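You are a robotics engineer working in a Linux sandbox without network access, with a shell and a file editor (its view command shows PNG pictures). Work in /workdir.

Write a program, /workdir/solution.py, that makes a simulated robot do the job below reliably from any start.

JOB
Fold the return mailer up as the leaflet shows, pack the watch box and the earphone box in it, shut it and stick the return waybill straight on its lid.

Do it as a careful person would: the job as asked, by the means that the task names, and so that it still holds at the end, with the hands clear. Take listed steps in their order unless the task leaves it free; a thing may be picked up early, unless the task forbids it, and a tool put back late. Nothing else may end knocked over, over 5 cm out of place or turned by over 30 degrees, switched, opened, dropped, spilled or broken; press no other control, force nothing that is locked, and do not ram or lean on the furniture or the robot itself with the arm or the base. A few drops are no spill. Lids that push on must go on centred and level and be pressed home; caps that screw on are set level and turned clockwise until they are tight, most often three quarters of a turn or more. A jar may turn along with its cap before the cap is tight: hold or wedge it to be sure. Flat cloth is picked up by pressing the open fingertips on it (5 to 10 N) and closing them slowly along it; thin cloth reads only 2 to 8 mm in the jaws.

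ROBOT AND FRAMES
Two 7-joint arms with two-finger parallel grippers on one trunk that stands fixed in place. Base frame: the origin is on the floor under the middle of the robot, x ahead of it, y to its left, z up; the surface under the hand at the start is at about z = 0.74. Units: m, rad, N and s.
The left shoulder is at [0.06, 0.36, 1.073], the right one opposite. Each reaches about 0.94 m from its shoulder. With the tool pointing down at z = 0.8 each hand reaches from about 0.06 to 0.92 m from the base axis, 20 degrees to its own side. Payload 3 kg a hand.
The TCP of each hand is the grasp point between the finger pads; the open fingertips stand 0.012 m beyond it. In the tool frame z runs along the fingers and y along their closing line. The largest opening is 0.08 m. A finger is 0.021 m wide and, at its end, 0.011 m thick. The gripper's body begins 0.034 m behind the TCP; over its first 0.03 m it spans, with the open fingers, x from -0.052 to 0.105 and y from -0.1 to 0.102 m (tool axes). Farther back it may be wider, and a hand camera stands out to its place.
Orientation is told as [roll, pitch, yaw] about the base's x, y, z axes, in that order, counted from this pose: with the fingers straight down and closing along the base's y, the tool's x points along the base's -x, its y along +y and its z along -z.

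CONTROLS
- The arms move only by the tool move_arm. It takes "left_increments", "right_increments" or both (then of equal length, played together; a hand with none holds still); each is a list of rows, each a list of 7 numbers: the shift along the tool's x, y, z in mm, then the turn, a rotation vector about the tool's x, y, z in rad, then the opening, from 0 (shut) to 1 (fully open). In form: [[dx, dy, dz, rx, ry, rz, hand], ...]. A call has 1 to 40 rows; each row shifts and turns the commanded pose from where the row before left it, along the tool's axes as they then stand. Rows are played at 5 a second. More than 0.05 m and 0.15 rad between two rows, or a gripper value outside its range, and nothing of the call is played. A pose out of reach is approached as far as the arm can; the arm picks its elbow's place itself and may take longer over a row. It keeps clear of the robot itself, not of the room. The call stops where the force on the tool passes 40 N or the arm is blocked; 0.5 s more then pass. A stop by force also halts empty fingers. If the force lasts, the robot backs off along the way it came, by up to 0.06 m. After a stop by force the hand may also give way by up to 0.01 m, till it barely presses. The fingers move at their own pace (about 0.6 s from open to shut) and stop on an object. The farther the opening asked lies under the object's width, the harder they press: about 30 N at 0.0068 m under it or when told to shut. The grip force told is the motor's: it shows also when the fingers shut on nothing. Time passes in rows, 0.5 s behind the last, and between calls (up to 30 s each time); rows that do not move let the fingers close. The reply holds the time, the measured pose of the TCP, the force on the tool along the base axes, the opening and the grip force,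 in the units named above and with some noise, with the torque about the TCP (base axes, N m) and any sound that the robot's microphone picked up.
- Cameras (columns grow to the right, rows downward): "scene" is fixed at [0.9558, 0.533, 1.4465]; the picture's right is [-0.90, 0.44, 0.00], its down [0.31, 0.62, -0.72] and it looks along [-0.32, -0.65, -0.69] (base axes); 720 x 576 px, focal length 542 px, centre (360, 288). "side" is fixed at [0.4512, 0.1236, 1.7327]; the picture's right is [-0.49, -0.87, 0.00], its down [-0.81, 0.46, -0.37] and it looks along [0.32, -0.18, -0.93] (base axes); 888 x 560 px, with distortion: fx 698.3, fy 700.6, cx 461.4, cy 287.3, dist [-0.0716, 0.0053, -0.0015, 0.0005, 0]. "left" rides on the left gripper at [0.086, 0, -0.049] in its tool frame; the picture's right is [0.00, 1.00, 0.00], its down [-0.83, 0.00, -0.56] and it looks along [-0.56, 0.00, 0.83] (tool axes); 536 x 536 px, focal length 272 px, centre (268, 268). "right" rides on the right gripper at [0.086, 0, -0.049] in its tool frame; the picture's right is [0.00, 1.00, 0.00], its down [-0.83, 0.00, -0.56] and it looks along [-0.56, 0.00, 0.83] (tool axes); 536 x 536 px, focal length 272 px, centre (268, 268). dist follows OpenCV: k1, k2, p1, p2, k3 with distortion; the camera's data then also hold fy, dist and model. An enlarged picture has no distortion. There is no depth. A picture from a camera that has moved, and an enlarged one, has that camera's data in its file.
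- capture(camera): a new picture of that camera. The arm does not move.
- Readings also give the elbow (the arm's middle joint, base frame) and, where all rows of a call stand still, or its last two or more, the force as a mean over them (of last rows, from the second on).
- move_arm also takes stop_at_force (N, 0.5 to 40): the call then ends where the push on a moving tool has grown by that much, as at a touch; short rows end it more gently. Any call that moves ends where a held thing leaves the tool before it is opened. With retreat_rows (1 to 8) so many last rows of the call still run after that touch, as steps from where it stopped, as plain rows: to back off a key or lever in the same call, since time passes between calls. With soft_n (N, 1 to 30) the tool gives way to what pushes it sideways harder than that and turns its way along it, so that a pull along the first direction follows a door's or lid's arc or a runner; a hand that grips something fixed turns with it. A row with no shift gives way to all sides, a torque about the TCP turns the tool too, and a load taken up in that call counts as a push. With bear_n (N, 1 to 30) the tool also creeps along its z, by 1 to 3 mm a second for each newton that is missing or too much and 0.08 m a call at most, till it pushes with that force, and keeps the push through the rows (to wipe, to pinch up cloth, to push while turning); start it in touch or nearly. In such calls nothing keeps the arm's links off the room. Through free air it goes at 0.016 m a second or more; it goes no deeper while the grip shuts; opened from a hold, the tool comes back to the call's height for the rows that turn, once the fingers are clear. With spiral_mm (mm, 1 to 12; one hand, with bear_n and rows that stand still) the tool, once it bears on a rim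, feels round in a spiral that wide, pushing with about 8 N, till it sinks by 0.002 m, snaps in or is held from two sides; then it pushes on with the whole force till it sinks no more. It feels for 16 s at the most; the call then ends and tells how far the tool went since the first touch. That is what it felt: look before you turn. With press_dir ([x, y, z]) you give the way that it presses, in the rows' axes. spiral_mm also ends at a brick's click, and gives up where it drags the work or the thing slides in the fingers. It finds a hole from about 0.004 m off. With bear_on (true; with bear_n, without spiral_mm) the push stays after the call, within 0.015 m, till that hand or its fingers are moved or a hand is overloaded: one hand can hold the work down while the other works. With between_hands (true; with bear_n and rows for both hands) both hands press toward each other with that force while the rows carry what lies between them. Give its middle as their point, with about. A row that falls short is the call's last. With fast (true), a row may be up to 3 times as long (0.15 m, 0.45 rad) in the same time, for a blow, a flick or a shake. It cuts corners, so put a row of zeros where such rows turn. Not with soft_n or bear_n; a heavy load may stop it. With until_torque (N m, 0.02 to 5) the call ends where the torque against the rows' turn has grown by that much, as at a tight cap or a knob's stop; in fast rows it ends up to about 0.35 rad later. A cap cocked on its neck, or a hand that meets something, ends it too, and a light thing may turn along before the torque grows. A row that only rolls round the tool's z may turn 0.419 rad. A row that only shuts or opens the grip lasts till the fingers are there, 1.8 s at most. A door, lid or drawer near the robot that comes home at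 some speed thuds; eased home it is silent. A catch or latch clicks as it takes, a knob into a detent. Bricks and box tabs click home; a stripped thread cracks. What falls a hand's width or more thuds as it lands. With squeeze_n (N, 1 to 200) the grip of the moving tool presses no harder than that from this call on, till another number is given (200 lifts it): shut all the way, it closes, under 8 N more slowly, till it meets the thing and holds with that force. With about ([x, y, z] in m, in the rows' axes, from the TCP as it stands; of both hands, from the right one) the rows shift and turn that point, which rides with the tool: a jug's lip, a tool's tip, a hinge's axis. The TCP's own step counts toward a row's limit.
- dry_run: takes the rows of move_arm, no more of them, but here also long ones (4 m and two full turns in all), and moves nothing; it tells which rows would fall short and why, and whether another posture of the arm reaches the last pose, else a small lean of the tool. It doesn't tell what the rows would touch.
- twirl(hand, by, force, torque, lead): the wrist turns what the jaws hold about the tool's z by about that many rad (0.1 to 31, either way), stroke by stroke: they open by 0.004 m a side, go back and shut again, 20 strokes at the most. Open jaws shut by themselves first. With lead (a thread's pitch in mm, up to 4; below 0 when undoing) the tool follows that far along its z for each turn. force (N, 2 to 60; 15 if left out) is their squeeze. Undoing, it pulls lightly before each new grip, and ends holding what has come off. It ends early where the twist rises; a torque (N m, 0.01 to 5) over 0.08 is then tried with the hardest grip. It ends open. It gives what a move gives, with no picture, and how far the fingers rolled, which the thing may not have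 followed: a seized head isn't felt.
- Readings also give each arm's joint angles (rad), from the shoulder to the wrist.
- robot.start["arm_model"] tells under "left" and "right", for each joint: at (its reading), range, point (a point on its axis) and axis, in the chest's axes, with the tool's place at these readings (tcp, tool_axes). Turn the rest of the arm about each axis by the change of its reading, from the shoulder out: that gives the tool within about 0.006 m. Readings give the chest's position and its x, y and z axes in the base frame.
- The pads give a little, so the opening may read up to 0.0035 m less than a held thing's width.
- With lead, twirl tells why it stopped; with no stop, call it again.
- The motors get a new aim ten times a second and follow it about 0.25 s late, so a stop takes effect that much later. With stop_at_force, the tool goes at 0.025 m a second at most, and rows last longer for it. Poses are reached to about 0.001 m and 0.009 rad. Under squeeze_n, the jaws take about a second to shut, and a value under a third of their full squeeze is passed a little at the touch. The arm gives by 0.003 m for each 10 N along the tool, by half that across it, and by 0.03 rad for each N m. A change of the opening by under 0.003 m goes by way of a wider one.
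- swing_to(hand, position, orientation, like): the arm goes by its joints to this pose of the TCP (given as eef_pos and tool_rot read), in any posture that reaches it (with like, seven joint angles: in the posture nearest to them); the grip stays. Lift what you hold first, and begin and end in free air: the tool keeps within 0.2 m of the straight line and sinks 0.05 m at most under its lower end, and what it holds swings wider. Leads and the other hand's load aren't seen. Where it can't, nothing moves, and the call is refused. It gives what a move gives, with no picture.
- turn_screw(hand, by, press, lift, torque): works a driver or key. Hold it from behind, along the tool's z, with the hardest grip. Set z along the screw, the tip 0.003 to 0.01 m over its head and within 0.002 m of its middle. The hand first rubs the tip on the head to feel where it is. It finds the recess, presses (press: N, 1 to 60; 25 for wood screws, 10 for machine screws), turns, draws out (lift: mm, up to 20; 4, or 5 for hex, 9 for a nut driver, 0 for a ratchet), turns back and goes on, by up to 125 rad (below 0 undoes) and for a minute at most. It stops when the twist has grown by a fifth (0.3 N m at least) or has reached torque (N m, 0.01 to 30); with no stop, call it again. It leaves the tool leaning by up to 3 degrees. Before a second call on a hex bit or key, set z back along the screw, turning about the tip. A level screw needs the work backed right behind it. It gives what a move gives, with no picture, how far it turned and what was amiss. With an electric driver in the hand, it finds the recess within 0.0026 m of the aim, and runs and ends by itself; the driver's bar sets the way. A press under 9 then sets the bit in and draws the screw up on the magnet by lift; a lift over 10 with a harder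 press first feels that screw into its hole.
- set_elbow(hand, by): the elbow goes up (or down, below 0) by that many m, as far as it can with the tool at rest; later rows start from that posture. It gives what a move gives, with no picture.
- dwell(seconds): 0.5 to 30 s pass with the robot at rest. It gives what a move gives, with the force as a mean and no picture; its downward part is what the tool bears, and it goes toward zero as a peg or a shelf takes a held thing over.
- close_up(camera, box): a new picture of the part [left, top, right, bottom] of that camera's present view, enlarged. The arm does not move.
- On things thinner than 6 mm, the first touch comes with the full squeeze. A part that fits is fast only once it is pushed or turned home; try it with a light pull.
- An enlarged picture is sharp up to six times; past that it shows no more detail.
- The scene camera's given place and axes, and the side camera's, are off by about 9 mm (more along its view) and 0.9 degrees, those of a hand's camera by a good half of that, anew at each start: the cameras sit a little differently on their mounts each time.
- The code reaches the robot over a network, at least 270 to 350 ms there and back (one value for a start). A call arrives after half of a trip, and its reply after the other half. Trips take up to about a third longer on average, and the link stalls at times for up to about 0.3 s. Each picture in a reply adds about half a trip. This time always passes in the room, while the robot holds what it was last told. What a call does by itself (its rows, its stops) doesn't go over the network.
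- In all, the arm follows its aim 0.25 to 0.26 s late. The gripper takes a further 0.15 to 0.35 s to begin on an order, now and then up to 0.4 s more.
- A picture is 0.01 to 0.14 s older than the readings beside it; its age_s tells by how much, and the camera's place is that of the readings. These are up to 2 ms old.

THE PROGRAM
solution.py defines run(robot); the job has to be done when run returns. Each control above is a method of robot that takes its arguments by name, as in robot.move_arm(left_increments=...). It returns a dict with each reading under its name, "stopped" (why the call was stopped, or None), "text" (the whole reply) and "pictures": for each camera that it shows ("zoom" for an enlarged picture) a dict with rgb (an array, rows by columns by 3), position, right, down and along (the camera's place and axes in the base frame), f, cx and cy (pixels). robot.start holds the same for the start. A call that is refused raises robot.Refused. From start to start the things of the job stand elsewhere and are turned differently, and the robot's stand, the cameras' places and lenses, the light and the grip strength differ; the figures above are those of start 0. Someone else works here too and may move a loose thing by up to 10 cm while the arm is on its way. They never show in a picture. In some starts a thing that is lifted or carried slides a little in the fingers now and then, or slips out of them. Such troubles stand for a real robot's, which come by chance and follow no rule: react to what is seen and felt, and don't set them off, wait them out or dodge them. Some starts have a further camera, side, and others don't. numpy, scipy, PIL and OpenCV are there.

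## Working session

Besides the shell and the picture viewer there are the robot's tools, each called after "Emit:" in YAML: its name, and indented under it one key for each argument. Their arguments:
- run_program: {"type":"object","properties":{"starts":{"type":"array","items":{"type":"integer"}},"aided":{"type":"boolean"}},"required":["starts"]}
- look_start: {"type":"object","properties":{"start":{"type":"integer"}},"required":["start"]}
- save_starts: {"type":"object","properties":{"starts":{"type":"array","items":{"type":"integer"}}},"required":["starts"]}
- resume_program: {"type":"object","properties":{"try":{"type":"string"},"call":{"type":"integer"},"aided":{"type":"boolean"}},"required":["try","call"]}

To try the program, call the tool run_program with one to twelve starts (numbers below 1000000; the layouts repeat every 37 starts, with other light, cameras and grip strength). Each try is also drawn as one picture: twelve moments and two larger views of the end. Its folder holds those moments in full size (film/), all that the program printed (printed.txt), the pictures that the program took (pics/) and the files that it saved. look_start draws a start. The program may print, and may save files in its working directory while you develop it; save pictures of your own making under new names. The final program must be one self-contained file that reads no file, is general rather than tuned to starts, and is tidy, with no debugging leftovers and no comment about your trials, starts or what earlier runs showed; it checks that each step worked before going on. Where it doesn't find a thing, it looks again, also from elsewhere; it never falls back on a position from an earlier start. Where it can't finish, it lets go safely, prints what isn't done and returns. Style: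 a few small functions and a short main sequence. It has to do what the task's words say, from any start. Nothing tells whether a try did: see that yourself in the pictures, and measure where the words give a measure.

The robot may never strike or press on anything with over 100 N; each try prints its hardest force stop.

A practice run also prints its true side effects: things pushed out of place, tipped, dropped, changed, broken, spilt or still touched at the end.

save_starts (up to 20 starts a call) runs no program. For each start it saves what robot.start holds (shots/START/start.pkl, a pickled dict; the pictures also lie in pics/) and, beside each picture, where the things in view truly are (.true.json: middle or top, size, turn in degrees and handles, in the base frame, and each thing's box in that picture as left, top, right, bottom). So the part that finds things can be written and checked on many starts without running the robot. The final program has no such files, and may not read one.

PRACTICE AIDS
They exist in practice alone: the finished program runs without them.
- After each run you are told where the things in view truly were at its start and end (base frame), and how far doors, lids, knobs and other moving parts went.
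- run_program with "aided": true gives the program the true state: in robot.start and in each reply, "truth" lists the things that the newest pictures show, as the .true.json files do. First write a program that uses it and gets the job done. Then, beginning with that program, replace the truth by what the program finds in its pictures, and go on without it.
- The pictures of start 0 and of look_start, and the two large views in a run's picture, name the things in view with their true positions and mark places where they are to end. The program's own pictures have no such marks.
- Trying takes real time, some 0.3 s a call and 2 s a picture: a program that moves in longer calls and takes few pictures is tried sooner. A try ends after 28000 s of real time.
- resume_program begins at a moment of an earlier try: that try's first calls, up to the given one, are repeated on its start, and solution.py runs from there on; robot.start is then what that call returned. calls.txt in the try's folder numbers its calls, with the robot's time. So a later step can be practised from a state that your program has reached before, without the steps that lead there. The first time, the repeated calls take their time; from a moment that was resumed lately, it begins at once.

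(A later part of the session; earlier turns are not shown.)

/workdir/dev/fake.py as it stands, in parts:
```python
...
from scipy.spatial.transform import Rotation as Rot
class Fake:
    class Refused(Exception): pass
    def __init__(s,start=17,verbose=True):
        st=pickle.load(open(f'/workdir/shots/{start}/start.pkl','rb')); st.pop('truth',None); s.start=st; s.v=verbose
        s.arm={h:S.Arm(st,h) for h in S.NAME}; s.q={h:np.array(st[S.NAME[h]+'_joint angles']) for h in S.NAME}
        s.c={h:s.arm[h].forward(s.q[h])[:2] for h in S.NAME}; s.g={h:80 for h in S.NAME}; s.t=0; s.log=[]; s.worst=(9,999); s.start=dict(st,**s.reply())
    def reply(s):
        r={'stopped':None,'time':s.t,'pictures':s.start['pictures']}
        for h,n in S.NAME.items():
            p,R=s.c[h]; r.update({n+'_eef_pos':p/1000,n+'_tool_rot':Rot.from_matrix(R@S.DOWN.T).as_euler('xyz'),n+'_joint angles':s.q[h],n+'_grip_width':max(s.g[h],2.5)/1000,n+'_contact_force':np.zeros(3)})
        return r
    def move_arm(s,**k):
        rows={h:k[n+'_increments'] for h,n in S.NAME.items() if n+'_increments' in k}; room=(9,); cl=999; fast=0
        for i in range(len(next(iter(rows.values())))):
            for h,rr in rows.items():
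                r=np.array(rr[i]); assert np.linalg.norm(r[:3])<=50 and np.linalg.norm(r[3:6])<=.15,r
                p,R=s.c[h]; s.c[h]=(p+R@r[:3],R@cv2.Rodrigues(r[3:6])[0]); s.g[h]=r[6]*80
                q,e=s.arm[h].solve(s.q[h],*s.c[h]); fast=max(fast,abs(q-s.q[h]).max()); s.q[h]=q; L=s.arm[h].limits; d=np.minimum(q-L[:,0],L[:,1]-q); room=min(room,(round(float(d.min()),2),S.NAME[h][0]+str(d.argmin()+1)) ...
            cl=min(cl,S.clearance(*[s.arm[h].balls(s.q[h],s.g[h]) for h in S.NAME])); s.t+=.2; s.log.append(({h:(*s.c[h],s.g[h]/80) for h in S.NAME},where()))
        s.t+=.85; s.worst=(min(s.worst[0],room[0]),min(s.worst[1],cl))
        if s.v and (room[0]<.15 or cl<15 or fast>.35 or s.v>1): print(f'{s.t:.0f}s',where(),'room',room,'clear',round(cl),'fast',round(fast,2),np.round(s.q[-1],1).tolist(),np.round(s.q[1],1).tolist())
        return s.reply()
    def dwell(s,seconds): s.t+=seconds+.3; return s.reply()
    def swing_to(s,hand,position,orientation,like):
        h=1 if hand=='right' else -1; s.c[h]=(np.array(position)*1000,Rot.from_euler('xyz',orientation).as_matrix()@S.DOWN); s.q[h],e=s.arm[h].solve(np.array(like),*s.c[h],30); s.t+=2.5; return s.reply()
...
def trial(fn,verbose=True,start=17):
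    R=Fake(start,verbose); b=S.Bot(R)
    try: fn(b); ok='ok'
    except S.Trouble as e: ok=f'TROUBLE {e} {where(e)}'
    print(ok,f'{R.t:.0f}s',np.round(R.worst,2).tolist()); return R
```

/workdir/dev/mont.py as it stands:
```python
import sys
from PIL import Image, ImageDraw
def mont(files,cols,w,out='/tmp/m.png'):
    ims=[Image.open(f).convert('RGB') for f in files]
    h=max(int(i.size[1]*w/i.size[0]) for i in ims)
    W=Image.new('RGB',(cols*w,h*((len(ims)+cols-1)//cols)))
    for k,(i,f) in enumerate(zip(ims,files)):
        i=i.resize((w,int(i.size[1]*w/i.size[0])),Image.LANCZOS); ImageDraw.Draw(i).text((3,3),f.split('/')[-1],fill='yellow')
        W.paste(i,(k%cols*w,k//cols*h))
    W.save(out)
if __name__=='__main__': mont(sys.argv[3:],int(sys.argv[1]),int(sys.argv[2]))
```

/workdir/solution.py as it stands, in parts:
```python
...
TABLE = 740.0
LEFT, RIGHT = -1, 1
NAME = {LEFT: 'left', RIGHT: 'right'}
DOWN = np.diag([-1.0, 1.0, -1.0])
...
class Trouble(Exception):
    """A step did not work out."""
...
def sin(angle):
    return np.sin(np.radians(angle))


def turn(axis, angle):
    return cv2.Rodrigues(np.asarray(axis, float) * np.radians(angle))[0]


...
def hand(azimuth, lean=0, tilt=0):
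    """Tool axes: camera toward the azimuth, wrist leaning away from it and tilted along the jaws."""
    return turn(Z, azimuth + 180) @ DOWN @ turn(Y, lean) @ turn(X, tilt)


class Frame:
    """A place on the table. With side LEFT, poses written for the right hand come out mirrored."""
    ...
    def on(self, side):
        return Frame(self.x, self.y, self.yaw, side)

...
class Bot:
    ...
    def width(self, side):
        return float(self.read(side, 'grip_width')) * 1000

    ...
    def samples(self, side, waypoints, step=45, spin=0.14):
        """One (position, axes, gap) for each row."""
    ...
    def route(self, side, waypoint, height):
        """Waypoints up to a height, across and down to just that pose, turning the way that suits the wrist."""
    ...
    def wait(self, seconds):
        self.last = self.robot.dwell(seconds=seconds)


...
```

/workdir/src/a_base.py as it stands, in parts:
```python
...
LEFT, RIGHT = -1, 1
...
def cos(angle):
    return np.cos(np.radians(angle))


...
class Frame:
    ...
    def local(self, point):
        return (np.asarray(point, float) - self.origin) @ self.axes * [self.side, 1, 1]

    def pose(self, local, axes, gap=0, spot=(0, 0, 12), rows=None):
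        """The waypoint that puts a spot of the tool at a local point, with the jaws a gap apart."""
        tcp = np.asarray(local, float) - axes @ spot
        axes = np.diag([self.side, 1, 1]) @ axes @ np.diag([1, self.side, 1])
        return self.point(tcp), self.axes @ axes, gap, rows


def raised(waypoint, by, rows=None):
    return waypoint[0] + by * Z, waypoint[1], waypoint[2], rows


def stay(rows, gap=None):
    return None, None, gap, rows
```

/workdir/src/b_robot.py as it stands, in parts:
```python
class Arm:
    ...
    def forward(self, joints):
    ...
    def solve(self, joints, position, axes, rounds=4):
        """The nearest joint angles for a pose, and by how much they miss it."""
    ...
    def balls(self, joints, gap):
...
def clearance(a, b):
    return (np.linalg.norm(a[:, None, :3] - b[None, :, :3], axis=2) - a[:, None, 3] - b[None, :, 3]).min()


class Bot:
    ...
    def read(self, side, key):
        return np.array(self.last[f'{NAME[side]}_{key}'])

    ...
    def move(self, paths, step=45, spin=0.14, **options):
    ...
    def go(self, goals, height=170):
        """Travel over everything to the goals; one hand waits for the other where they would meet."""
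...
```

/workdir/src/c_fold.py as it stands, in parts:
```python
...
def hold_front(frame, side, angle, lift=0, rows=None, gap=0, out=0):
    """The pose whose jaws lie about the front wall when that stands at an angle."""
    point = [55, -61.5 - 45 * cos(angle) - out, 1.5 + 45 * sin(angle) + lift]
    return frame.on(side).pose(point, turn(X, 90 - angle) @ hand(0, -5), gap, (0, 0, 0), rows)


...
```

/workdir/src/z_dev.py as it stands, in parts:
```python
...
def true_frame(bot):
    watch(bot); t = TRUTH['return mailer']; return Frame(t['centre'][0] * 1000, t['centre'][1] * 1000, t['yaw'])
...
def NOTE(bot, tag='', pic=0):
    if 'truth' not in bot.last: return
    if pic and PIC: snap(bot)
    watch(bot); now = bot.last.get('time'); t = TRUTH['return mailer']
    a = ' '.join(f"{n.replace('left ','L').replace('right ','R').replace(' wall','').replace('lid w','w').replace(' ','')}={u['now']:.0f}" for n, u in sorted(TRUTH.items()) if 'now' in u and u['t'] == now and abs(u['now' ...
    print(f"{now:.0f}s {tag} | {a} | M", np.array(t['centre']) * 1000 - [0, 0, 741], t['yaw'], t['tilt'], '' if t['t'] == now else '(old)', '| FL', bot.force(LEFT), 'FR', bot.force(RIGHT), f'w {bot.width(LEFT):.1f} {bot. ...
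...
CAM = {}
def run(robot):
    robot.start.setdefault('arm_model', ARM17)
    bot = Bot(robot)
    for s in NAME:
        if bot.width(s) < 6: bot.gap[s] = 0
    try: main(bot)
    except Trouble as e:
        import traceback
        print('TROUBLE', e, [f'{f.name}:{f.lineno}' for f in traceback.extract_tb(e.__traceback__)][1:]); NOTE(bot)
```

Emit:
resume_program:
  try: "025_start17"
  call: 10
  aided: true

```text
start 17: the program ran to its end; ended at 49 s after 2 calls; force stops 0; side effects: return box front is still touched; picture: runs/027_start17/film.png
truly, at the start (base frame, m): return mailer middle [0.496, -0.049, 0.741], turned -85.0 degrees; watch box middle [0.57, 0.255, 0.749], turned -16.0 degrees; return mailer inside top [0.5, -0.049, 0.743], turned -85.0 degrees; earphone box middle [0.752, 0.164, 0.749], turned -120.0 degrees; return waybill middle [0.515, -0.358, 0.815], turned -88.0 degrees; return mailer left back ear middle [0.576, 0.086, 0.741], turned to 0.0 degrees (shut 90.0, open 0.0); return mailer left lid wing middle [0.67, 0.083, 0.741], turned to 0.0 degrees (shut 90.0, open 0.0); return mailer left inner wall middle [0.477, 0.154, 0.741], turned to 0.0 degrees (shut 90.0, open 0.0); return mailer left wall top middle [0.48, 0.12, 0.741], turned to 0.0 degrees (shut 90.0, open 0.0); return mailer left outer wall middle [0.484, 0.086, 0.741], turned to 0.0 degrees (shut 90.0, open 0.0); label feeder middle [0.547, -0.357, 0.777], turned -88.0 degrees; return mailer right inner wall middle [0.514, -0.252, 0.741], turned to 0.0 degrees (shut 90.0, open 0.0); return mailer right wall top middle [0.511, -0.218, 0.741], turned to 0.0 degrees (shut 90.0, open 0.0); return mailer lid middle [0.68, -0.032, 0.741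], turned to -0.0 degrees (shut 90.0, open 0.0); return mailer right outer wall middle [0.508, -0.183, 0.741], turned to 0.0 degrees (shut 90.0, open 0.0); return mailer back wall middle [0.589, -0.04, 0.741], turned to -0.0 degrees (shut 90.0, open 0.0)
truly, at the end (base frame, m): return mailer middle [0.464, -0.036, 0.742], turned -91.0 degrees; watch box middle [0.57, 0.255, 0.749], turned -16.0 degrees; return mailer inside top [0.468, -0.037, 0.743], turned -91.0 degrees; earphone box middle [0.752, 0.164, 0.749], turned -120.0 degrees; return waybill middle [0.515, -0.358, 0.815], turned -88.0 degrees; return mailer front wall middle [0.386, -0.035, 0.768], turned to 57.2 degrees (shut 90.0, open 0.0); return mailer right front ear middle [0.384, -0.163, 0.767], turned to 0.0 degrees (shut 90.0, open 0.0); return mailer right outer wall middle [0.462, -0.171, 0.742], turned to 0.1 degrees (shut 90.0, open 0.0); return mailer right wall top middle [0.461, -0.206, 0.742], turned to 0.1 degrees (shut 90.0, open 0.0); return mailer right inner wall middle [0.461, -0.241, 0.742], turned to 0.0 degrees (shut 90.0, open 0.0); return mailer left front ear middle [0.388, 0.092, 0.767], turned to 0.0 degrees (shut 90.0, open 0.0); return mailer back wall middle [0.557, -0.038, 0.742], turned to -0.0 degrees (shut 90.0, open 0.0); return mailer right back ear middle [0.554, -0.165, 0.742], turned to 0.1 degrees (shut 90.0, open 0.0); return mailer left outer wall middle [0.466, 0.099, 0.742], turned to 0.0 degrees (shut 90.0, open 0.0); return mailer left wall top middle [0.467, 0.133, 0.742], turned to 0.0 degrees (shut 90.0, open 0.0); return mailer left back ear middle [0.558, 0.089, 0.742], turned to 0.0 degrees (shut 90.0, open 0.0)
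truly, parts that move: return mailer left back ear turns from 90 (shut) to 0 (open) degrees: 0 at the start, 0 to 0 on the way, 0 at the end; return mailer left lid wing turns from 90 (shut) to 0 (open) degrees: 0 at the start, 0 to 0 on the way, 0 at the end; return mailer left inner wall turns from 90 (shut) to 0 (open) degrees: 0 at the start, 0 to 0 on the way, 0 at the end; return mailer left wall top turns from 90 (shut) to 0 (open) degrees: 0 at the start, 0 to 0 on the way, 0 at the end; return mailer left outer wall turns from 90 (shut) to 0 (open) degrees: 0 at the start, 0 to 0 on the way, 0 at the end; return mailer right inner wall turns from 90 (shut) to 0 (open) degrees: 0 at the start, 0 to 0 on the way, 0 at the end; return mailer right wall top turns from 90 (shut) to 0 (open) degrees: 0 at the start, 0 to 0.1 on the way, 0.1 at the end; return mailer lid turns from 90 (shut) to 0 (open) degrees: -0 at the start, -0 to -0 on the way, -0 at the end
TROUBLE the front wall is not in the jaws ['main:436', 'carry_blank:293', 'take_front_wall:283']
49s  | front=57 | M [464. -36.   1.] -91.0 0  | FL [-0.2  0.  -0.5] FR [ 1.1 -1.7 13.2] w 80.1 7.6  [ 0.1 -0.5 -0.   2.7 -0.   1.   0.1] [ 0.7  0.3 -0.1  2.6 -1.2 -0.   0.2]
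```

```bash
cd /workdir; cat > src/m.py <<'E'
def main(bot):
    frame = true_frame(bot); side = RIGHT; angle = 45
    around = hold_front(frame, side, 80, -3, 5, 64, 48 * cos(angle) - 8)
    bot.go({side: raised(around, 45)}, 150)
    bot.move({side: [around]}); NOTE(bot, 'around'); bot.robot.close_up(camera='right', box=[118, 236, 418, 536])
    for part in (.5, .75, .9, 1):
        w = hold_front(frame, side, 80, -2, 3, 64 * (1 - part), (48 * cos(angle) - 8) * (1 - part))
        bot.move({side: [w, stay(2)]}); NOTE(bot, str(part)); print(frame.local(bot.pose(side)[0])); bot.robot.close_up(camera='right', box=[118, 236, 418, 536])
E
./mk
```

```text
(no output)
```

Emit:
resume_program:
  try: "025_start17"
  call: 10
  aided: true

```text
start 17: the program ran to its end; ended at 57 s after 11 calls; force stops 0; side effects: return box front is still touched; picture: runs/028_start17/film.png
truly, at the start (base frame, m): return mailer middle [0.496, -0.049, 0.741], turned -85.0 degrees; watch box middle [0.57, 0.255, 0.749], turned -16.0 degrees; return mailer inside top [0.5, -0.049, 0.743], turned -85.0 degrees; earphone box middle [0.752, 0.164, 0.749], turned -120.0 degrees; return waybill middle [0.515, -0.358, 0.815], turned -88.0 degrees; return mailer left back ear middle [0.576, 0.086, 0.741], turned to 0.0 degrees (shut 90.0, open 0.0); return mailer left lid wing middle [0.67, 0.083, 0.741], turned to 0.0 degrees (shut 90.0, open 0.0); return mailer left inner wall middle [0.477, 0.154, 0.741], turned to 0.0 degrees (shut 90.0, open 0.0); return mailer left wall top middle [0.48, 0.12, 0.741], turned to 0.0 degrees (shut 90.0, open 0.0); return mailer left outer wall middle [0.484, 0.086, 0.741], turned to 0.0 degrees (shut 90.0, open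 0.0); label feeder middle [0.547, -0.357, 0.777], turned -88.0 degrees; return mailer right inner wall middle [0.514, -0.252, 0.741], turned to 0.0 degrees (shut 90.0, open 0.0); return mailer right wall top middle [0.511, -0.218, 0.741], turned to 0.0 degrees (shut 90.0, open 0.0); return mailer lid middle [0.68, -0.032, 0.741], turned to -0.0 degrees (shut 90.0, open 0.0); return mailer right outer wall middle [0.508, -0.183, 0.741], turned to 0.0 degrees (shut 90.0, open 0.0); return mailer back wall middle [0.589, -0.04, 0.741], turned to -0.0 degrees (shut 90.0, open 0.0)
truly, at the end (base frame, m): return mailer middle [0.467, -0.035, 0.742], turned -91.0 degrees; watch box middle [0.57, 0.255, 0.749], turned -16.0 degrees; return mailer inside top [0.471, -0.035, 0.743], turned -91.0 degrees; earphone box middle [0.752, 0.164, 0.749], turned -120.0 degrees; return waybill middle [0.515, -0.358, 0.815], turned -88.0 degrees; return mailer front wall middle [0.386, -0.035, 0.766], turned to 51.3 degrees (shut 90.0, open 0.0); return mailer right front ear middle [0.386, -0.162, 0.765], turned to 0.0 degrees (shut 90.0, open 0.0); return mailer right outer wall middle [0.466, -0.17, 0.742], turned to 0.8 degrees (shut 90.0, open 0.0); return mailer right wall top middle [0.466, -0.205, 0.742], turned to -0.0 degrees (shut 90.0, open 0.0); return mailer right inner wall middle [0.465, -0.24, 0.743], turned to -0.1 degrees (shut 90.0, open 0.0); return mailer left front ear middle [0.388, 0.093, 0.765], turned to 0.0 degrees (shut 90.0, open 0.0); return mailer back wall middle [0.56, -0.036, 0.742], turned to -0.1 degrees (shut 90.0, open 0.0); return mailer right back ear middle [0.558, -0.164, 0.742], turned to 0.2 degrees (shut 90.0, open 0.0); return mailer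 left outer wall middle [0.468, 0.1, 0.742], turned to -0.0 degrees (shut 90.0, open 0.0); return mailer left wall top middle [0.469, 0.134, 0.742], turned to 0.0 degrees (shut 90.0, open 0.0); return mailer left back ear middle [0.56, 0.091, 0.742], turned to 0.0 degrees (shut 90.0, open 0.0)
truly, parts that move: return mailer left back ear turns from 90 (shut) to 0 (open) degrees: 0 at the start, 0 to 0 on the way, 0 at the end; return mailer left lid wing turns from 90 (shut) to 0 (open) degrees: 0 at the start, 0 to 0 on the way, 0 at the end; return mailer left inner wall turns from 90 (shut) to 0 (open) degrees: 0 at the start, 0 to 0 on the way, 0 at the end; return mailer left wall top turns from 90 (shut) to 0 (open) degrees: 0 at the start, 0 to 0 on the way, 0 at the end; return mailer left outer wall turns from 90 (shut) to 0 (open) degrees: 0 at the start, 0 to 0 on the way, -0 at the end; return mailer right inner wall turns from 90 (shut) to 0 (open) degrees: 0 at the start, -0.1 to 0 on the way, -0.1 at the end; return mailer right wall top turns from 90 (shut) to 0 (open) degrees: 0 at the start, 0 to 0.1 on the way, -0 at the end; return mailer lid turns from 90 (shut) to 0 (open) degrees: -0 at the start, -0 to -0 on the way, -0 at the end
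47s around | front=42 | M [438. -35.   0.] -90.0 0  | FL [-0.2 -0.1 -0.5] FR [-1.  -0.6 -0.1] w 80.1 63.6  [ 0.1 -0.5 -0.   2.7 -0.   1.   0.1] [ 0.8  0.3 -0.3  2.6 -1.4 -0.1  0.4]
49s 0.5 | front=42 | M [449. -34.   1.] -89.0 0  | FL [0.1 0.  0. ] FR [ 0.1 -0.3 -0.2] w 80.1 32.5  [ 0.1 -0.5 -0.   2.7 -0.   1.   0.1] [ 0.7  0.3 -0.2  2.6 -1.3 -0.1  0.3]
[ 56.8 -80.5  44.2]
52s 0.75 | front=42 | M [462. -33.   1.] -88.0 0  | FL [ 0.2 -0.2 -0.2] FR [-0.4  0.1 -0.3] w 80.1 16.2  [ 0.1 -0.5 -0.   2.7 -0.   1.   0.1] [ 0.7  0.3 -0.2  2.6 -1.3 -0.   0.2]
[ 56.  -75.5  43.8]
54s 0.9 | front=50 | M [466. -35.   1.] -90.0 0  | FL [-0.1  0.2 -0. ] FR [-0.4 -0.4 11.2] w 80.1 9.0  [ 0.1 -0.5 -0.   2.7 -0.   1.   0.1] [ 0.7  0.3 -0.2  2.6 -1.2 -0.   0.2]
[ 54.8 -69.8  49.7]
56s 1 | front=51 | M [467. -35.   1.] -91.0 0  | FL [ 0.3  0.1 -0.3] FR [-4.5  0.5 14.9] w 80.1 8.5  [ 0.1 -0.5 -0.   2.7 -0.   1.   0.1] [ 0.6  0.3 -0.1  2.6 -1.2 -0.   0.2]
[ 54.5 -68.6  50.2]
```

```bash
cd /workdir; python3 dev/mont.py 5 300 runs/028_start17/pics/*zoom.png
```

```text
(no output)
```

View /tmp/m.png

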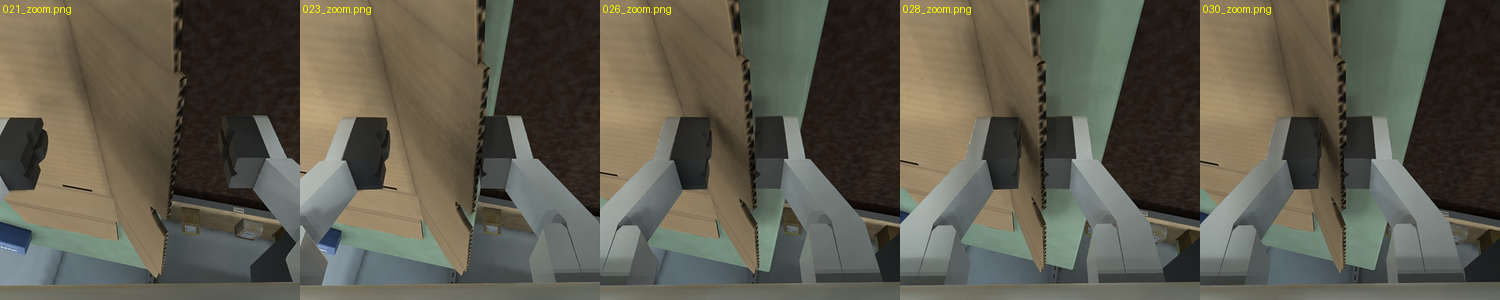

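```bash
cd /workdir; cat > src/c_fold.py <<'E'


def parked(side):
    return np.array([430, -side * 340, TABLE + 300.0]), DOWN, 80, None


def hold_front(frame, side, angle, lift=0, rows=None, gap=0, tool=None):
    """The pose whose jaws lie about the front wall when that stands at an angle."""
    point = [55, -61.5 - 51 * cos(angle), 1.5 + 51 * sin(angle) + lift]
    return frame.on(side).pose(point, turn(X, 90 - (tool or angle)) @ hand(0, -3), gap, (0, 0, 0), rows)


def press_down(frame, x, y, axes, gap=80):
    """A pose over the card and the waypoints that press the fingertips on it."""
    spot = (-10 * np.sign(axes[2, 0]), 0, 12)
    at = lambda z, rows=None: frame.pose((x, y, z), axes, gap, spot, rows)
    return at(30), [at(10, 3), at(-3, 10), stay(2)]


def slide_blank(bot, frame, goal):
    """Push the flat blank along with a finger in the corner behind each side flap."""
    def at(place, y, z, rows=None, x=172):
        return {side: [place.on(side).pose((x, y, z), hand(-170), 0, rows=rows)] for side in NAME}
    bot.go({side: path[0] for side, path in at(frame, 84, 12).items()}, 120)
    bot.move(at(frame, 80, 0.9, 8))
    bot.move(at(frame, 73, 0.9, 3))
    bot.move(at(goal, 72, 0.9), step=7, spin=0.03)
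    bot.move({side: at(goal, 80, 2, 3, 182)[side] + at(goal, 80, 100, x=182)[side] for side in NAME})


def raise_front_wall(bot, side, frame):
    """The front wall juts out over the table's edge: lift it with a finger while the other hand holds the base."""
    frame = frame.on(side)

    def under(angle, rows=None):
        edge = np.array([50, -61.5 - 63 * cos(angle) - 1.5 * sin(angle), 1.5 + 63 * sin(angle) - 1.5 * cos(angle)])
        slope = max(angle, 60)
        return frame.pose(edge + 18 * np.array([0, cos(slope), -sin(slope)]), hand(90, 30), 0, (10, 0, 12), rows)
    above, press = press_down(frame.on(-side), 25, 15, hand(-90, 30))
    outside = frame.pose((50, -140, 30), hand(90, 30), 0, (10, 0, 12))
    bot.go({-side: above, side: raised(outside, 60)}, 100)
    bot.move({-side: press, side: [outside, raised(outside, -52, 4), under(-6, 4)]})
    bot.move({side: [under(angle) for angle in range(0, 101, 5)] + [stay(4)] + [under(angle) for angle in range(85, 30, -10)]})
    bot.move({-side: bot.route(-side, parked(-side), 150), side: [frame.pose((50, -135, 35), hand(90, 30), 0, (10, 0, 12)), raised(outside, 60)]})


def take_front_wall(bot, side, frame, angle, height=100):
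    """Pinch the front wall where it stands."""
    steep = max(angle, 62)
    around = hold_front(frame, side, angle, -1, 5, 60, steep)
    bot.go({side: raised(around, 45)}, height)
    bot.move({side: [around, hold_front(frame, side, angle, -1, 2, 30, steep), hold_front(frame, side, steep, rows=4), stay(3)]})
    if not 1.2 < bot.width(side) < 5:
        raise Trouble('the front wall is not in the jaws')


def let_go(bot, side, up=60):
    position, axes = bot.aim[side]
    bot.move({side: [stay(3, 60), (position + up * Z, axes, 60, None)]})


def carry_blank(bot, side, frame, goal):
    """Draw the blank to its working place by the front wall."""
    take_front_wall(bot, side, frame, 46)
    NOTE(bot, 'taken')
    bot.move({side: [hold_front(frame, side, 80, 2), hold_front(goal, side, 80, 2)]}, step=25)


def raise_back_wall(bot, side, frame):
    """One hand pins the back wall to the table while the other swings the base up by the front wall."""
    def swung(angle):
        position, axes, gap, _ = hold_front(frame, side, 80 + 0.38 * angle, 123 * sin(angle) + 2)
        return position + frame.axes @ Y * (123 - 123 * cos(angle)), axes, gap, None
    above, press = press_down(frame.on(-side), 80, 104, hand(90, -22), 0)
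    bot.go({-side: above}, 130)
    bot.move({-side: press})
    NOTE(bot, 'pinned')
    bot.move({side: [swung(angle) for angle in range(4, 89, 4)] + [stay(3)]})
    NOTE(bot, 'swung', 1)
    bot.move({side: [swung(angle) for angle in range(82, 44, -9)]})
    bot.move({-side: [raised(above, -18, 3), press_down(frame.on(-side), 220, 120, hand(90, -22), 0)[0]]})
    bot.move({side: [swung(angle) for angle in range(40, -1, -8)]})
    NOTE(bot, 'down', 1)
    bot.move({side: [hold_front(frame, side, angle) for angle in range(90, 126, 7)] + [stay(25), hold_front(frame, side, 70)]})
    let_go(bot, side)
    NOTE(bot, 'back', 1)


def overbend_back_wall(bot, side, frame):
    """Card keeps a good half of a bend, so the back is bent far over to make it stand upright."""
    def behind(angle, reach=218):
        point = (20, 61.5 + reach * cos(angle), 1.5 + reach * sin(angle))
        return frame.on(side).pose(point, hand(-90, 5), 0, (10, 0, 12))
    above, press = press_down(frame.on(-side), 200, 0, hand(0, -15))
    bot.go({-side: above, side: raised(behind(32, 262), 70)}, 230)
    bot.move({-side: press, side: [behind(32, 262), behind(36, 240)]})
    NOTE(bot, 'behind', 1)
    bot.move({side: [behind(angle) for angle in range(45, 156, 5)] + [stay(2)]})
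    NOTE(bot, 'over', 1)
    bot.wait(8)
    bot.move({side: [behind(angle) for angle in range(145, 70, -10)] + [behind(75, 280)]})
    bot.move({-side: [raised(above, 130)]})
    NOTE(bot, 'back', 1)


def fold_ears(bot, side, frame):
    """Push the front ear in with the back of a finger, then hook the back ear from under the lid's wing."""
    frame = frame.on(side)

    def front(angle):
        point = (100 + 42 * cos(angle) + 11 * sin(angle), -61.5 + 42 * sin(angle) - 11 * cos(angle), 38)
        return frame.pose(point, hand(-90, -10), 80, (0, 45, 12))

    def back(angle, out=0):
        part = max(angle, 0) / 110
        point = (100 + out + 40 * cos(angle) + 3 * sin(angle), 61.5 - 40 * sin(angle) + 3 * cos(angle), 40)
        gap = 80 - 35 * part
        return frame.pose(point, hand(185 - 27 * part, 48 + 12 * part, -12 + 22 * part), gap, (0, gap / 2, 8))

    bot.go({side: raised(front(-25), 50)}, 120)
    bot.move({side: [front(angle) for angle in range(-25, 141, 11)] + [stay(8)]})
    NOTE(bot, 'front ear bent')
    bot.move({side: [front(angle) for angle in range(125, 50, -18)] + [raised(front(55), 55)]})
    bot.go({side: back(-22, 70)}, 100)
    NOTE(bot, 'front ear')
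    bot.move({side: [back(-22, 35)] + [back(angle) for angle in range(-22, 111, 11)] + [stay(8)]})
    NOTE(bot, 'back ear bent', 1)
    bot.move({side: [back(angle) for angle in range(95, 30, -15)] + [back(35, 80)]})
    NOTE(bot, 'back ear', 1)


def raise_side_wall(bot, side, frame):
    """The other hand lifts the mailer by its front wall so that a finger gets under the side flap."""
    def under(angle, out=0, rows=None):
        slope = max(angle, 42)
        edge = np.array([103.3 + 130 * cos(angle) + 1.5 * sin(angle), -5, 1.5 + 130 * sin(angle) - 1.5 * cos(angle)])
        axes = hand(180 - 25 * max(angle - 30, 0) / 60, 48)
        return frame.on(side).pose(edge - 20 * np.array([cos(slope), 0, sin(slope)]) + out * X, axes, 0, (10, 0, 12), rows)
    bot.move({side: bot.route(side, under(18, 55), 60)})
    bot.move({-side: [hold_front(frame, -side, 70), hold_front(frame, -side, 55, 65, 8), stay(2)]})
    NOTE(bot, 'lifted', 1)
    bot.move({side: [under(18, rows=5)]})
    bot.move({-side: [hold_front(frame, -side, 72, rows=10)]})
    NOTE(bot, 'on finger')
    bot.move({side: [under(angle) for angle in range(22, 95, 4)] + [stay(4)]})
    NOTE(bot, 'flap up', 1)
    bot.move({side: [under(angle) for angle in range(85, 35, -9)] + [under(40, 50)], -side: [hold_front(frame, -side, 90, rows=6)]})
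    NOTE(bot, 'flap')


def roll_side_wall(bot, side, frame):
    """One finger wraps the flap over and down, the other backs the outer wall; a squeeze sets the tabs."""
    def finger(x, z, gap=80, tilt=-12, rows=None):
        return frame.on(side).pose((x, -8, z), hand(-90, -6, tilt), gap, (0, gap / 2, 12), rows)
    upright = [finger(116 + 112 * cos(angle), 1.5 + 112 * sin(angle)) for angle in range(36, 91, 6)]
    over = [finger(100 + 42 * cos(angle) + 13 * sin(angle), 66 + 44 * sin(angle)) for angle in range(100, 181, 10)]
    down = [finger(95 - 37 * cos(angle), 65 - 37 * sin(angle), gap, tilt, 2)
            for angle, gap, tilt in ((10, 60, -12), (20, 48, -12), (35, 42, -10), (50, 35, -7), (65, 27, -4), (78, 19, 0))]
    bot.go({side: raised(upright[0], 30)}, 110)
    bot.move({side: upright + over + [stay(2)]})
    NOTE(bot, 'over', 1)
    bot.move({side: down + [stay(2)]})
    NOTE(bot, 'down', 1)
    bot.move({side: [finger(96.5, 28, 7, 0, 4), stay(3)]})
    NOTE(bot, 'squeezed')
    bot.move({side: [finger(80, 28, 40, 0, 3), finger(80, 120, 40, 0)]})
    NOTE(bot, 'done', 1)
E
cat > src/m.py <<'E'
def main(bot, first=0):
    edge = Frame(345 + 92, -30, -90); W = Frame(480, -30, -90); lead = LEFT
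    bot.go({RIGHT: parked(RIGHT)}, 150)
    carry_blank(bot, lead, true_frame(bot), W); NOTE(bot, 'carried')
    raise_back_wall(bot, lead, W)
    overbend_back_wall(bot, lead, W)
E
./mk; cat > /tmp/t.py <<'E'
import sys; sys.path.insert(0,'/workdir/dev')
from fake import *
from solution import *
def seq(M,E,W):
    def f(bot):
        edge=S.Frame(E+92,W.y,-90); lead=LEFT if W.y<0 else RIGHT
        S.slide_blank(bot,M,edge); S.raise_front_wall(bot,lead,edge); S.carry_blank(bot,lead,edge,W); S.raise_back_wall(bot,lead,W); S.overbend_back_wall(bot,lead,W)
        for side in (LEFT,RIGHT):
            bot.go({side:parked(side)},200)
            take_front_wall(bot,-side,W,64,200); bot.move({-side:[hold_front(W,-side,90)]})
            fold_ears(bot,side,W); raise_side_wall(bot,side,W); roll_side_wall(bot,side,W); let_go(bot,-side)
    return f
R=trial(seq(S.Frame(496,-49,-85),345,S.Frame(480,-30,-90)),1)
E
python3 /tmp/t.py
```

```text
66s raise_back_wall:311 room (0.59, 'l4') clear -3 fast 0.11 [-0.2, 0.7, 0.8, 1.7, -0.2, 1.2, -0.8] [0.3, 0.8, 0.1, 1.8, 0.1, 1.0, -2.8]
68s raise_back_wall:313 room (0.78, 'l4') clear -3 fast 0.13 [-0.2, 0.4, 0.9, 2.3, -0.3, 0.7, -0.7] [0.3, 0.8, 0.1, 1.8, 0.1, 1.0, -2.8]
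81s raise_back_wall:317 room (0.6, 'l4') clear 132 fast 0.44 [0.6, 0.4, 0.0, 2.4, -1.5, 0.2, 0.5] [0.2, 0.6, 0.0, 1.9, 0.1, 1.0, -3.0]
TROUBLE the arms cannot make this move overbend_back_wall:328 82s [0.18, -3.25]
```

```bash
cd /workdir; python3 - <<'E'
s=open('src/c_fold.py').read()
s=s.replace("return frame.on(side).pose(point, hand(-90, 5), 0, (10, 0, 12))","return frame.on(side).pose(point, hand(-90, np.interp(angle, (40, 130), (-22, 10))), 0, (10, 0, 12))")
s=s.replace("raised(behind(32, 262), 70)}, 230)","raised(behind(33, 244), 80)}, 230)").replace("[behind(32, 262), behind(36, 240)]","[behind(33, 244), behind(38, 228)]")
open('src/c_fold.py','w').write(s)
f=open('dev/fake.py').read()
f=f.replace("cl=min(cl,S.clearance(*[s.arm[h].balls(s.q[h],s.g[h]) for h in S.NAME]));","a,b=[s.arm[h].balls(s.q[h],s.g[h]) for h in S.NAME]; D=np.linalg.norm(a[:,None,:3]-b[None,:,:3],axis=2)-a[:,None,3]-b[None,:,3]; who=(divmod(int(D.argmin()),len(b)) if D.min()<cl else who); cl=min(cl,D.min());")
f=f.replace("cl=999; fast=0","cl=999; fast=0; who=0").replace("'clear',round(cl),","'clear',round(cl),[BALL[i] for i in who],")
f=f.replace("class Fake:","BALL=['body']*16+['neck']*4+['block']*2+['cam']*3+(['finger']*3+['plug'])*2+['wrist','wristB','linkA','linkB','linkC','linkD','linkE','fore','fore','flange','elbow','upper']\nclass Fake:")
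open('dev/fake.py','w').write(f)
E
./mk; python3 /tmp/t.py
```

```text
66s raise_back_wall:311 room (0.59, 'l4') clear -3 ['block', 'linkA'] fast 0.11 [-0.2, 0.7, 0.8, 1.7, -0.2, 1.2, -0.8] [0.3, 0.8, 0.1, 1.8, 0.1, 1.0, -2.8]
68s raise_back_wall:313 room (0.78, 'l4') clear -3 ['block', 'linkA'] fast 0.13 [-0.2, 0.4, 0.9, 2.3, -0.3, 0.7, -0.7] [0.3, 0.8, 0.1, 1.8, 0.1, 1.0, -2.8]
81s raise_back_wall:317 room (0.6, 'l4') clear 132 ['neck', 'linkB'] fast 0.44 [0.6, 0.4, 0.0, 2.4, -1.5, 0.2, 0.5] [0.2, 0.6, 0.0, 1.9, 0.1, 1.0, -3.0]
98s overbend_back_wall:331 room (0.63, 'l4') clear 11 ['body', 'linkA'] fast 0.09 [0.7, 0.3, 0.2, 2.4, 0.1, 0.6, 0.7] [0.1, 0.5, 0.2, 2.5, 0.9, 0.2, -2.2]
109s overbend_back_wall:334 room (0.67, 'l4') clear 11 ['body', 'linkA'] fast 0.1 [0.6, 0.3, 0.1, 1.8, -0.1, 0.9, 0.7] [0.1, 0.5, 0.2, 2.5, 0.9, 0.2, -2.2]
116s take_front_wall:284 room (0.21, 'r4') clear 290 ['body', 'block'] fast 0.48 [0.3, -0.5, -0.2, 2.7, -0.1, 1.0, 0.2] [-1.3, -0.5, 2.0, 2.8, -0.6, -0.2, -0.2]
TROUBLE the arms cannot make this move  120s [0.18, -3.25]
```

```bash
cd /workdir; python3 - <<'E'
s=open('src/c_fold.py').read()
s=s.replace("80, 104, hand(90, -22), 0)","85, 104, hand(90, -22, 13), 0)").replace("220, 120, hand(90, -22), 0)","220, 120, hand(90, -22, 13), 0)")
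s=s.replace("point = (20, 61.5 + reach","point = (45, 61.5 + reach")
open('src/c_fold.py','w').write(s)
z=open('src/z_dev.py').read()
z=z.replace("def run(robot):\n",'''LOG = []
def logged(bot):
    move = bot.move
    def wrapped(paths, step=45, spin=0.14, **k):
        plan = {s: bot.samples(s, p, step, spin) for s, p in paths.items()}; q0 = {s: bot.read(s, 'joint angles') for s in NAME}; a0 = dict(bot.aim)
        move(paths, step, spin, **k)
        LOG.append((a0, q0, plan, {s: bot.read(s, 'joint angles') for s in NAME}))
    bot.move = wrapped
def run(robot):
''').replace("    try: main(bot)\n","    logged(bot)\n    try: main(bot)\n")
z+="    import pickle; pickle.dump(LOG, open('moves.pkl', 'wb'))\n"
open('src/z_dev.py','w').write(z)
E
./mk; python3 -c "
import solution as S; print(S.hand(90,-22,13).round(2))"; python3 /tmp/t.py
```

```text
[[ 0.   1.  -0.2]
 [ 0.9 -0.1 -0.4]
 [-0.4 -0.2 -0.9]]
81s raise_back_wall:317 room (0.6, 'l4') clear 164 ['neck', 'linkB'] fast 0.44 [0.6, 0.4, 0.0, 2.4, -1.5, 0.2, 0.5] [0.1, 0.6, -0.0, 1.9, 0.3, 1.0, -3.2]
116s take_front_wall:284 room (0.21, 'r4') clear 290 ['body', 'block'] fast 0.5 [0.3, -0.5, -0.2, 2.7, -0.1, 1.0, 0.1] [-1.3, -0.5, 2.0, 2.7, -0.7, -0.2, -0.1]
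TROUBLE the arms cannot make this move  120s [0.18, 17.33]
```

Emit:
resume_program:
  try: "025_start17"
  call: 10
  aided: true

```text
start 17: the program ran to its end; ended at 73 s after 7 calls; force stops 0; side effects: return box front is still touched; return box back is still touched; picture: runs/029_start17/film.png
truly, at the start (base frame, m): return mailer middle [0.496, -0.049, 0.741], turned -85.0 degrees; watch box middle [0.57, 0.255, 0.749], turned -16.0 degrees; return mailer inside top [0.5, -0.049, 0.743], turned -85.0 degrees; earphone box middle [0.752, 0.164, 0.749], turned -120.0 degrees; return waybill middle [0.515, -0.358, 0.815], turned -88.0 degrees; return mailer left back ear middle [0.576, 0.086, 0.741], turned to 0.0 degrees (shut 90.0, open 0.0); return mailer left lid wing middle [0.67, 0.083, 0.741], turned to 0.0 degrees (shut 90.0, open 0.0); return mailer left inner wall middle [0.477, 0.154, 0.741], turned to 0.0 degrees (shut 90.0, open 0.0); return mailer left wall top middle [0.48, 0.12, 0.741], turned to 0.0 degrees (shut 90.0, open 0.0); return mailer left outer wall middle [0.484, 0.086, 0.741], turned to 0.0 degrees (shut 90.0, open 0.0); label feeder middle [0.547, -0.357, 0.777], turned -88.0 degrees; return mailer right inner wall middle [0.514, -0.252, 0.741], turned to 0.0 degrees (shut 90.0, open 0.0); return mailer right wall top middle [0.511, -0.218, 0.741], turned to 0.0 degrees (shut 90.0, open 0.0); return mailer lid middle [0.68, -0.032, 0.741], turned to -0.0 degrees (shut 90.0, open 0.0); return mailer right outer wall middle [0.508, -0.183, 0.741], turned to 0.0 degrees (shut 90.0, open 0.0); return mailer back wall middle [0.589, -0.04, 0.741], turned to -0.0 degrees (shut 90.0, open 0.0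)
truly, at the end (base frame, m): return mailer middle [0.505, -0.028, 0.789], turned -90.0 degrees; return mailer inside top [0.509, -0.029, 0.787], turned -90.0 degrees; earphone box middle [0.752, 0.164, 0.749], turned -120.0 degrees; return waybill middle [0.515, -0.358, 0.815], turned -88.0 degrees; return mailer right back ear middle [0.575, -0.156, 0.742], turned to 0.4 degrees (shut 90.0, open 0.0); return mailer front wall middle [0.469, -0.028, 0.866], turned to 50.6 degrees (shut 90.0, open 0.0); return mailer left front ear middle [0.47, 0.099, 0.865], turned to 0.0 degrees (shut 90.0, open 0.0); return mailer back wall middle [0.577, -0.029, 0.742], turned to 47.2 degrees (shut 90.0, open 0.0); return mailer right lid wing middle [0.669, -0.145, 0.742], turned to 0.7 degrees (shut 90.0, open 0.0); return mailer right outer wall middle [0.504, -0.163, 0.789], turned to 0.3 degrees (shut 90.0, open 0.0); return mailer right wall top middle [0.504, -0.198, 0.789], turned to 0.1 degrees (shut 90.0, open 0.0); return mailer lid middle [0.669, -0.029, 0.742], turned to 1.3 degrees (shut 90.0, open 0.0); return mailer left outer wall middle [0.506, 0.107, 0.79], turned to 0.2 degrees (shut 90.0, open 0.0); return mailer right inner wall middle [0.504, -0.233, 0.789], turned to 0.0 degrees (shut 90.0, open 0.0); return mailer left wall top middle [0.506, 0.141, 0.79], turned to -0.0 degrees (shut 90.0, open 0.0); return mailer right front ear middle [0.468, -0.156, 0.865], turned to 0.0 degrees (shut 90.0, open 0.0)
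truly, parts that move: return mailer left back ear turns from 90 (shut) to 0 (open) degrees: 0 at the start, 0 to 0.2 on the way, 0.2 at the end; return mailer left lid wing turns from 90 (shut) to 0 (open) degrees: 0 at the start, 0 to 0 on the way, 0 at the end; return mailer left inner wall turns from 90 (shut) to 0 (open) degrees: 0 at the start, 0 to 0 on the way, 0 at the end; return mailer left wall top turns from 90 (shut) to 0 (open) degrees: 0 at the start, 0 to 0 on the way, -0 at the end; return mailer left outer wall turns from 90 (shut) to 0 (open) degrees: 0 at the start, 0 to 0.2 on the way, 0.2 at the end; return mailer right inner wall turns from 90 (shut) to 0 (open) degrees: 0 at the start, 0 to 0 on the way, 0 at the end; return mailer right wall top turns from 90 (shut) to 0 (open) degrees: 0 at the start, 0 to 0.1 on the way, 0.1 at the end; return mailer lid turns from 90 (shut) to 0 (open) degrees: -0 at the start, -0 to 1.3 on the way, 1.3 at the end
56s taken | front=60 | M [443. -34.   1.] -90.0 0  | FL [ 0.7 -0.3  4. ] FR [ 0.2  0.2 -0.2] w 2.6 79.7  [ 0.2  0.4  0.6  2.5 -1.8  0.5  0.9] [ 0.  -0.5  0.   2.7  0.   1.   0. ]
58s carried | front=79 | M [483. -29.   1.] -90.0 0  | FL [-0.5  0.2  1.3] FR [-0.3  0.2  0.9] w 2.6 79.7  [ 0.   0.5  0.6  2.4 -1.2  0.3  0.1] [ 0.  -0.5  0.   2.7  0.   1.   0. ]
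69s pinned | front=79 | M [483. -29.   1.] -90.0 0  | FL [ 1.1 -0.8  0.8] FR [-6.2 -1.9 15.5] w 2.6 0.2  [ 0.   0.5  0.6  2.4 -1.2  0.3  0.1] [ 0.4  0.7 -0.   1.8  0.5  0.9 -3.1]
TROUBLE an arm fell short ['main:449', 'raise_back_wall:311', 'wrapped:431', 'move:199']
73s  | back=47 front=51 | M [505. -28.  48.] -90.0 48  | FL [-0.1 -0.2 -1.7] FR [-3.3 -0.7 16.1] w 2.6 0.2  [-0.4  0.5  1.1  2.2 -0.5  0.8 -0.6] [ 0.4  0.7 -0.   1.8  0.5  0.9 -3.1]
```

View /workdir/runs/029_start17/film.png

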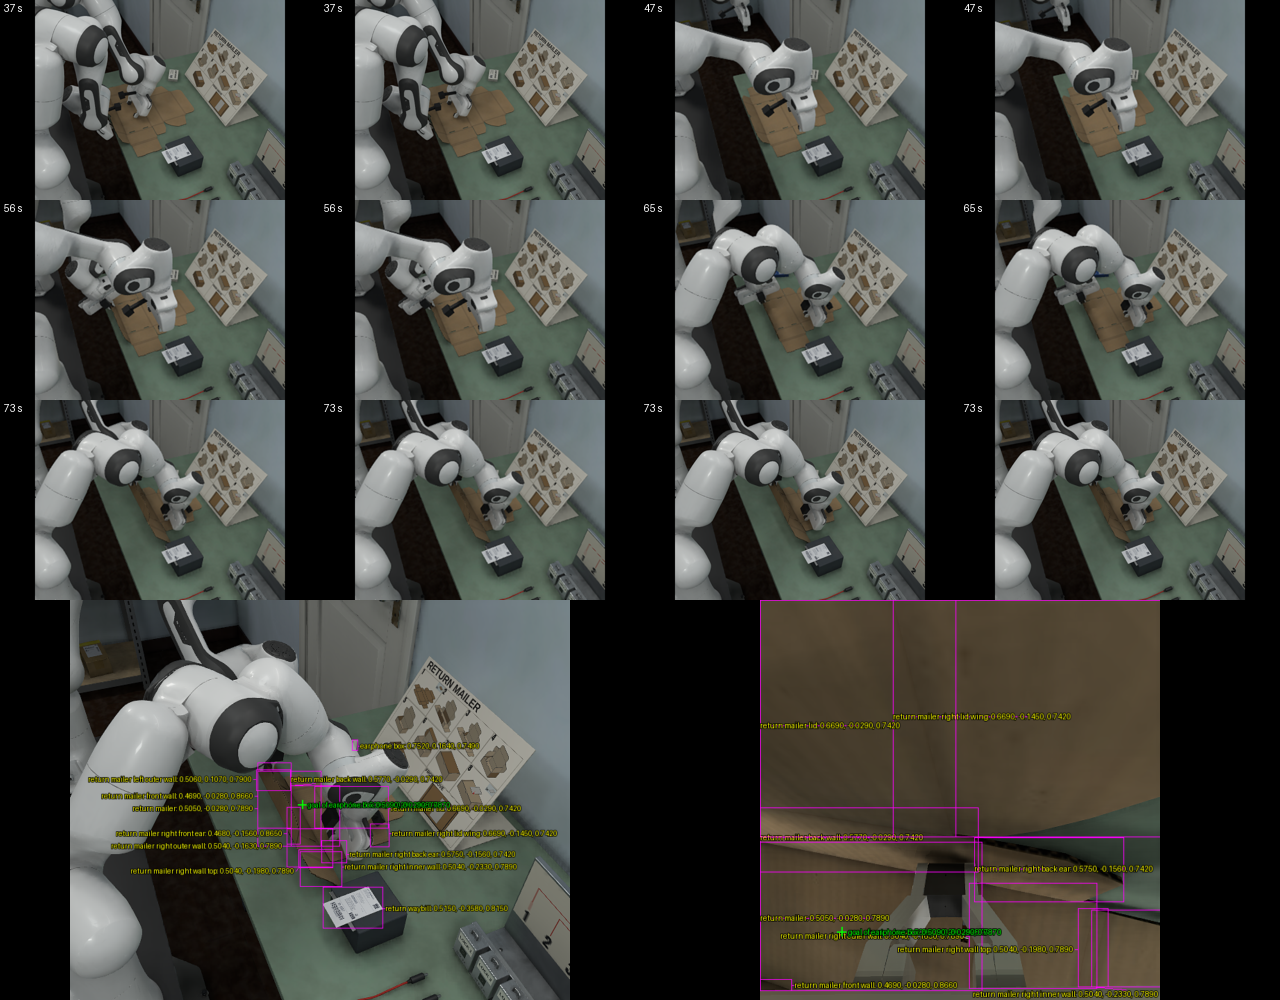

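```bash
cd /workdir; python3 - <<'E'
z=open('src/z_dev.py').read()
z=z.replace("[1:]); NOTE(bot)","[1:]); NOTE(bot); print(bot.last['text'][:150], '...', bot.last['text'][-300:])")
z=z.replace("        move(paths, step, spin, **k)\n        LOG.append((a0, q0, plan, {s: bot.read(s, 'joint angles') for s in NAME}))","        try: move(paths, step, spin, **k)\n        finally: LOG.append((a0, q0, plan, {s: bot.read(s, 'joint angles') for s in NAME}, bot.last['text']))")
open('src/z_dev.py','w').write(z)
E
cat > /tmp/a.py <<'E'
exec(open('/workdir/dev/g.py').read())
R=Fake(17); q={LEFT:np.array([-0.4,0.5,1.1,2.2,-0.5,0.8,-0.6]),RIGHT:np.array([0.4,0.7,0,1.8,0.5,0.9,-3.1])}
a,b=[R.arm[h].balls(q[h],0) for h in NAME]; D=np.linalg.norm(a[:,None,:3]-b[None,:,:3],axis=2)-a[:,None,3]-b[None,:,3]
for k in np.argsort(D.ravel())[:6]: i,j=divmod(k,len(b)); print(BALL[i],BALL[j],D[i,j].round())
for h in NAME: print(R.arm[h].forward(q[h])[2].round())
L=pickle.load(open('/workdir/runs/029_start17/moves.pkl','rb'))
for a0,q0,plan,q1 in L:
    for h,s in plan.items():
        q=q0[h]
        for w in s: q,_=R.arm[h].solve(q,*w[:2])
        print(h,len(s),q0[h].round(2).tolist(),'->',q1[h].round(2).tolist(),'mine',q.round(2).tolist())
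E
python3 /tmp/a.py; grep -rn "short" runs/0[0-2]*/printed.txt | cut -c1-300 | head
```

```text
plug linkA 8.0
neck linkC 15.0
neck linkB 16.0
plug linkB 17.0
plug wristB 21.0
neck linkB 21.0
[[  60.  360. 1073.]
 [  60.  360. 1073.]
 [ 200.  419. 1350.]
 [ 258.  364. 1332.]
 [ 444.   95. 1115.]
 [ 444.   95. 1115.]
 [ 482.   15. 1008.]]
[[  60. -360. 1073.]
 [  60. -360. 1073.]
 [ 247. -281. 1315.]
 [ 306. -256. 1262.]
 [ 578. -141. 1003.]
 [ 578. -141. 1003.]
 [ 629. -105.  880.]]
1 29 [0.38, -0.02, 0.52, 2.82, -1.57, 0.4, -0.74] -> [0.01, -0.51, 0.04, 2.66, 0.02, 0.98, 0.04] mine [-0.01, -0.52, 0.06, 2.67, 0.04, 0.99, 0.02]
-1 16 [0.07, -0.51, -0.01, 2.67, -0.01, 0.99, 0.06] -> [0.22, 0.27, 0.62, 2.56, -1.68, 0.46, 0.8] mine [0.19, 0.28, 0.65, 2.56, -1.69, 0.47, 0.81]
-1 14 [0.22, 0.27, 0.62, 2.56, -1.68, 0.46, 0.8] -> [0.24, 0.41, 0.58, 2.5, -1.83, 0.52, 0.9] mine [0.23, 0.41, 0.58, 2.5, -1.83, 0.52, 0.9]
-1 5 [0.24, 0.41, 0.58, 2.5, -1.83, 0.52, 0.9] -> [0.02, 0.48, 0.61, 2.41, -1.18, 0.35, 0.11] mine [0.03, 0.48, 0.6, 2.41, -1.18, 0.34, 0.1]
1 29 [0.01, -0.51, 0.04, 2.67, 0.02, 0.98, 0.03] -> [0.38, 0.67, -0.04, 1.86, 0.45, 0.95, -3.08] mine [0.43, 0.67, -0.08, 1.87, 0.49, 0.96, -3.09]
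1 15 [0.38, 0.67, -0.04, 1.86, 0.45, 0.95, -3.08] -> [0.37, 0.72, -0.02, 1.84, 0.46, 0.91, -3.08] mine [0.38, 0.74, -0.03, 1.84, 0.47, 0.9, -3.1]
runs/005_start17/printed.txt:25:left hand would fall short: row 1 (row 1: joint 2 at its end (1 is at the shoulder); short by 0.299 m and 0.0 rad; no clear posture reaches the last pose from here) dict_keys(['stopped', 'text', 'left hand would fall short', 'truth', 'pictures'])
runs/029_start17/printed.txt:4:TROUBLE an arm fell short ['main:449', 'raise_back_wall:311', 'wrapped:431', 'move:199']
```

```bash
cd /workdir; python3 - <<'E'
s=open('src/c_fold.py').read()
s=s.replace("point = [55, -61.5 - 51","point = [72, -61.5 - 51").replace("@ hand(0, -3), gap","@ hand(0, -9), gap")
s=s.replace("85, 104, hand(90, -22, 13), 0)","90, 104, hand(90, -22, 15), 0)").replace("220, 120, hand(90, -22, 13), 0)","220, 120, hand(90, -22, 15), 0)")
s=s.replace("steep = max(angle, 62)","steep = max(angle + 14, 62)")
open('src/c_fold.py','w').write(s)
f=open('dev/fake.py').read()
f=f.replace("cl<15 or","cl<28 or")
open('dev/fake.py','w').write(f)
E
./mk; sed -i 's/W,64,200)/W,64,100)/' /tmp/t.py; python3 /tmp/t.py
```

```text
36s raise_front_wall:276 room (0.52, 'l4') clear 17 ['body', 'cam'] fast 0.04 [0.5, 0.4, 0.4, 2.5, -1.8, 0.6, -0.6] [0.2, 0.7, 0.4, 2.0, 0.1, 0.9, 0.5]
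49s carry_blank:299 room (0.5, 'l4') clear 283 ['neck', 'body'] fast 0.5 [0.3, 0.4, 0.3, 2.5, -1.1, 0.1, 0.0] [-0.1, -0.5, 0.2, 2.7, 0.1, 1.0, -0.0]
80s raise_back_wall:317 room (0.54, 'l4') clear 203 ['plug', 'body'] fast 0.94 [0.8, 0.4, -0.2, 2.3, -2.0, -0.0, 1.1] [0.2, 0.6, -0.0, 1.9, 0.4, 1.0, -3.3]
82s raise_back_wall:318>let_go:292 room (0.46, 'l4') clear 248 ['body', 'body'] fast 0.52 [1.1, 0.2, -0.5, 2.6, -1.2, -0.0, 0.3] [0.2, 0.6, -0.0, 1.9, 0.4, 1.0, -3.3]
TROUBLE the arms cannot make this move raise_side_wall:373 144s [0.18, 17.33]
```

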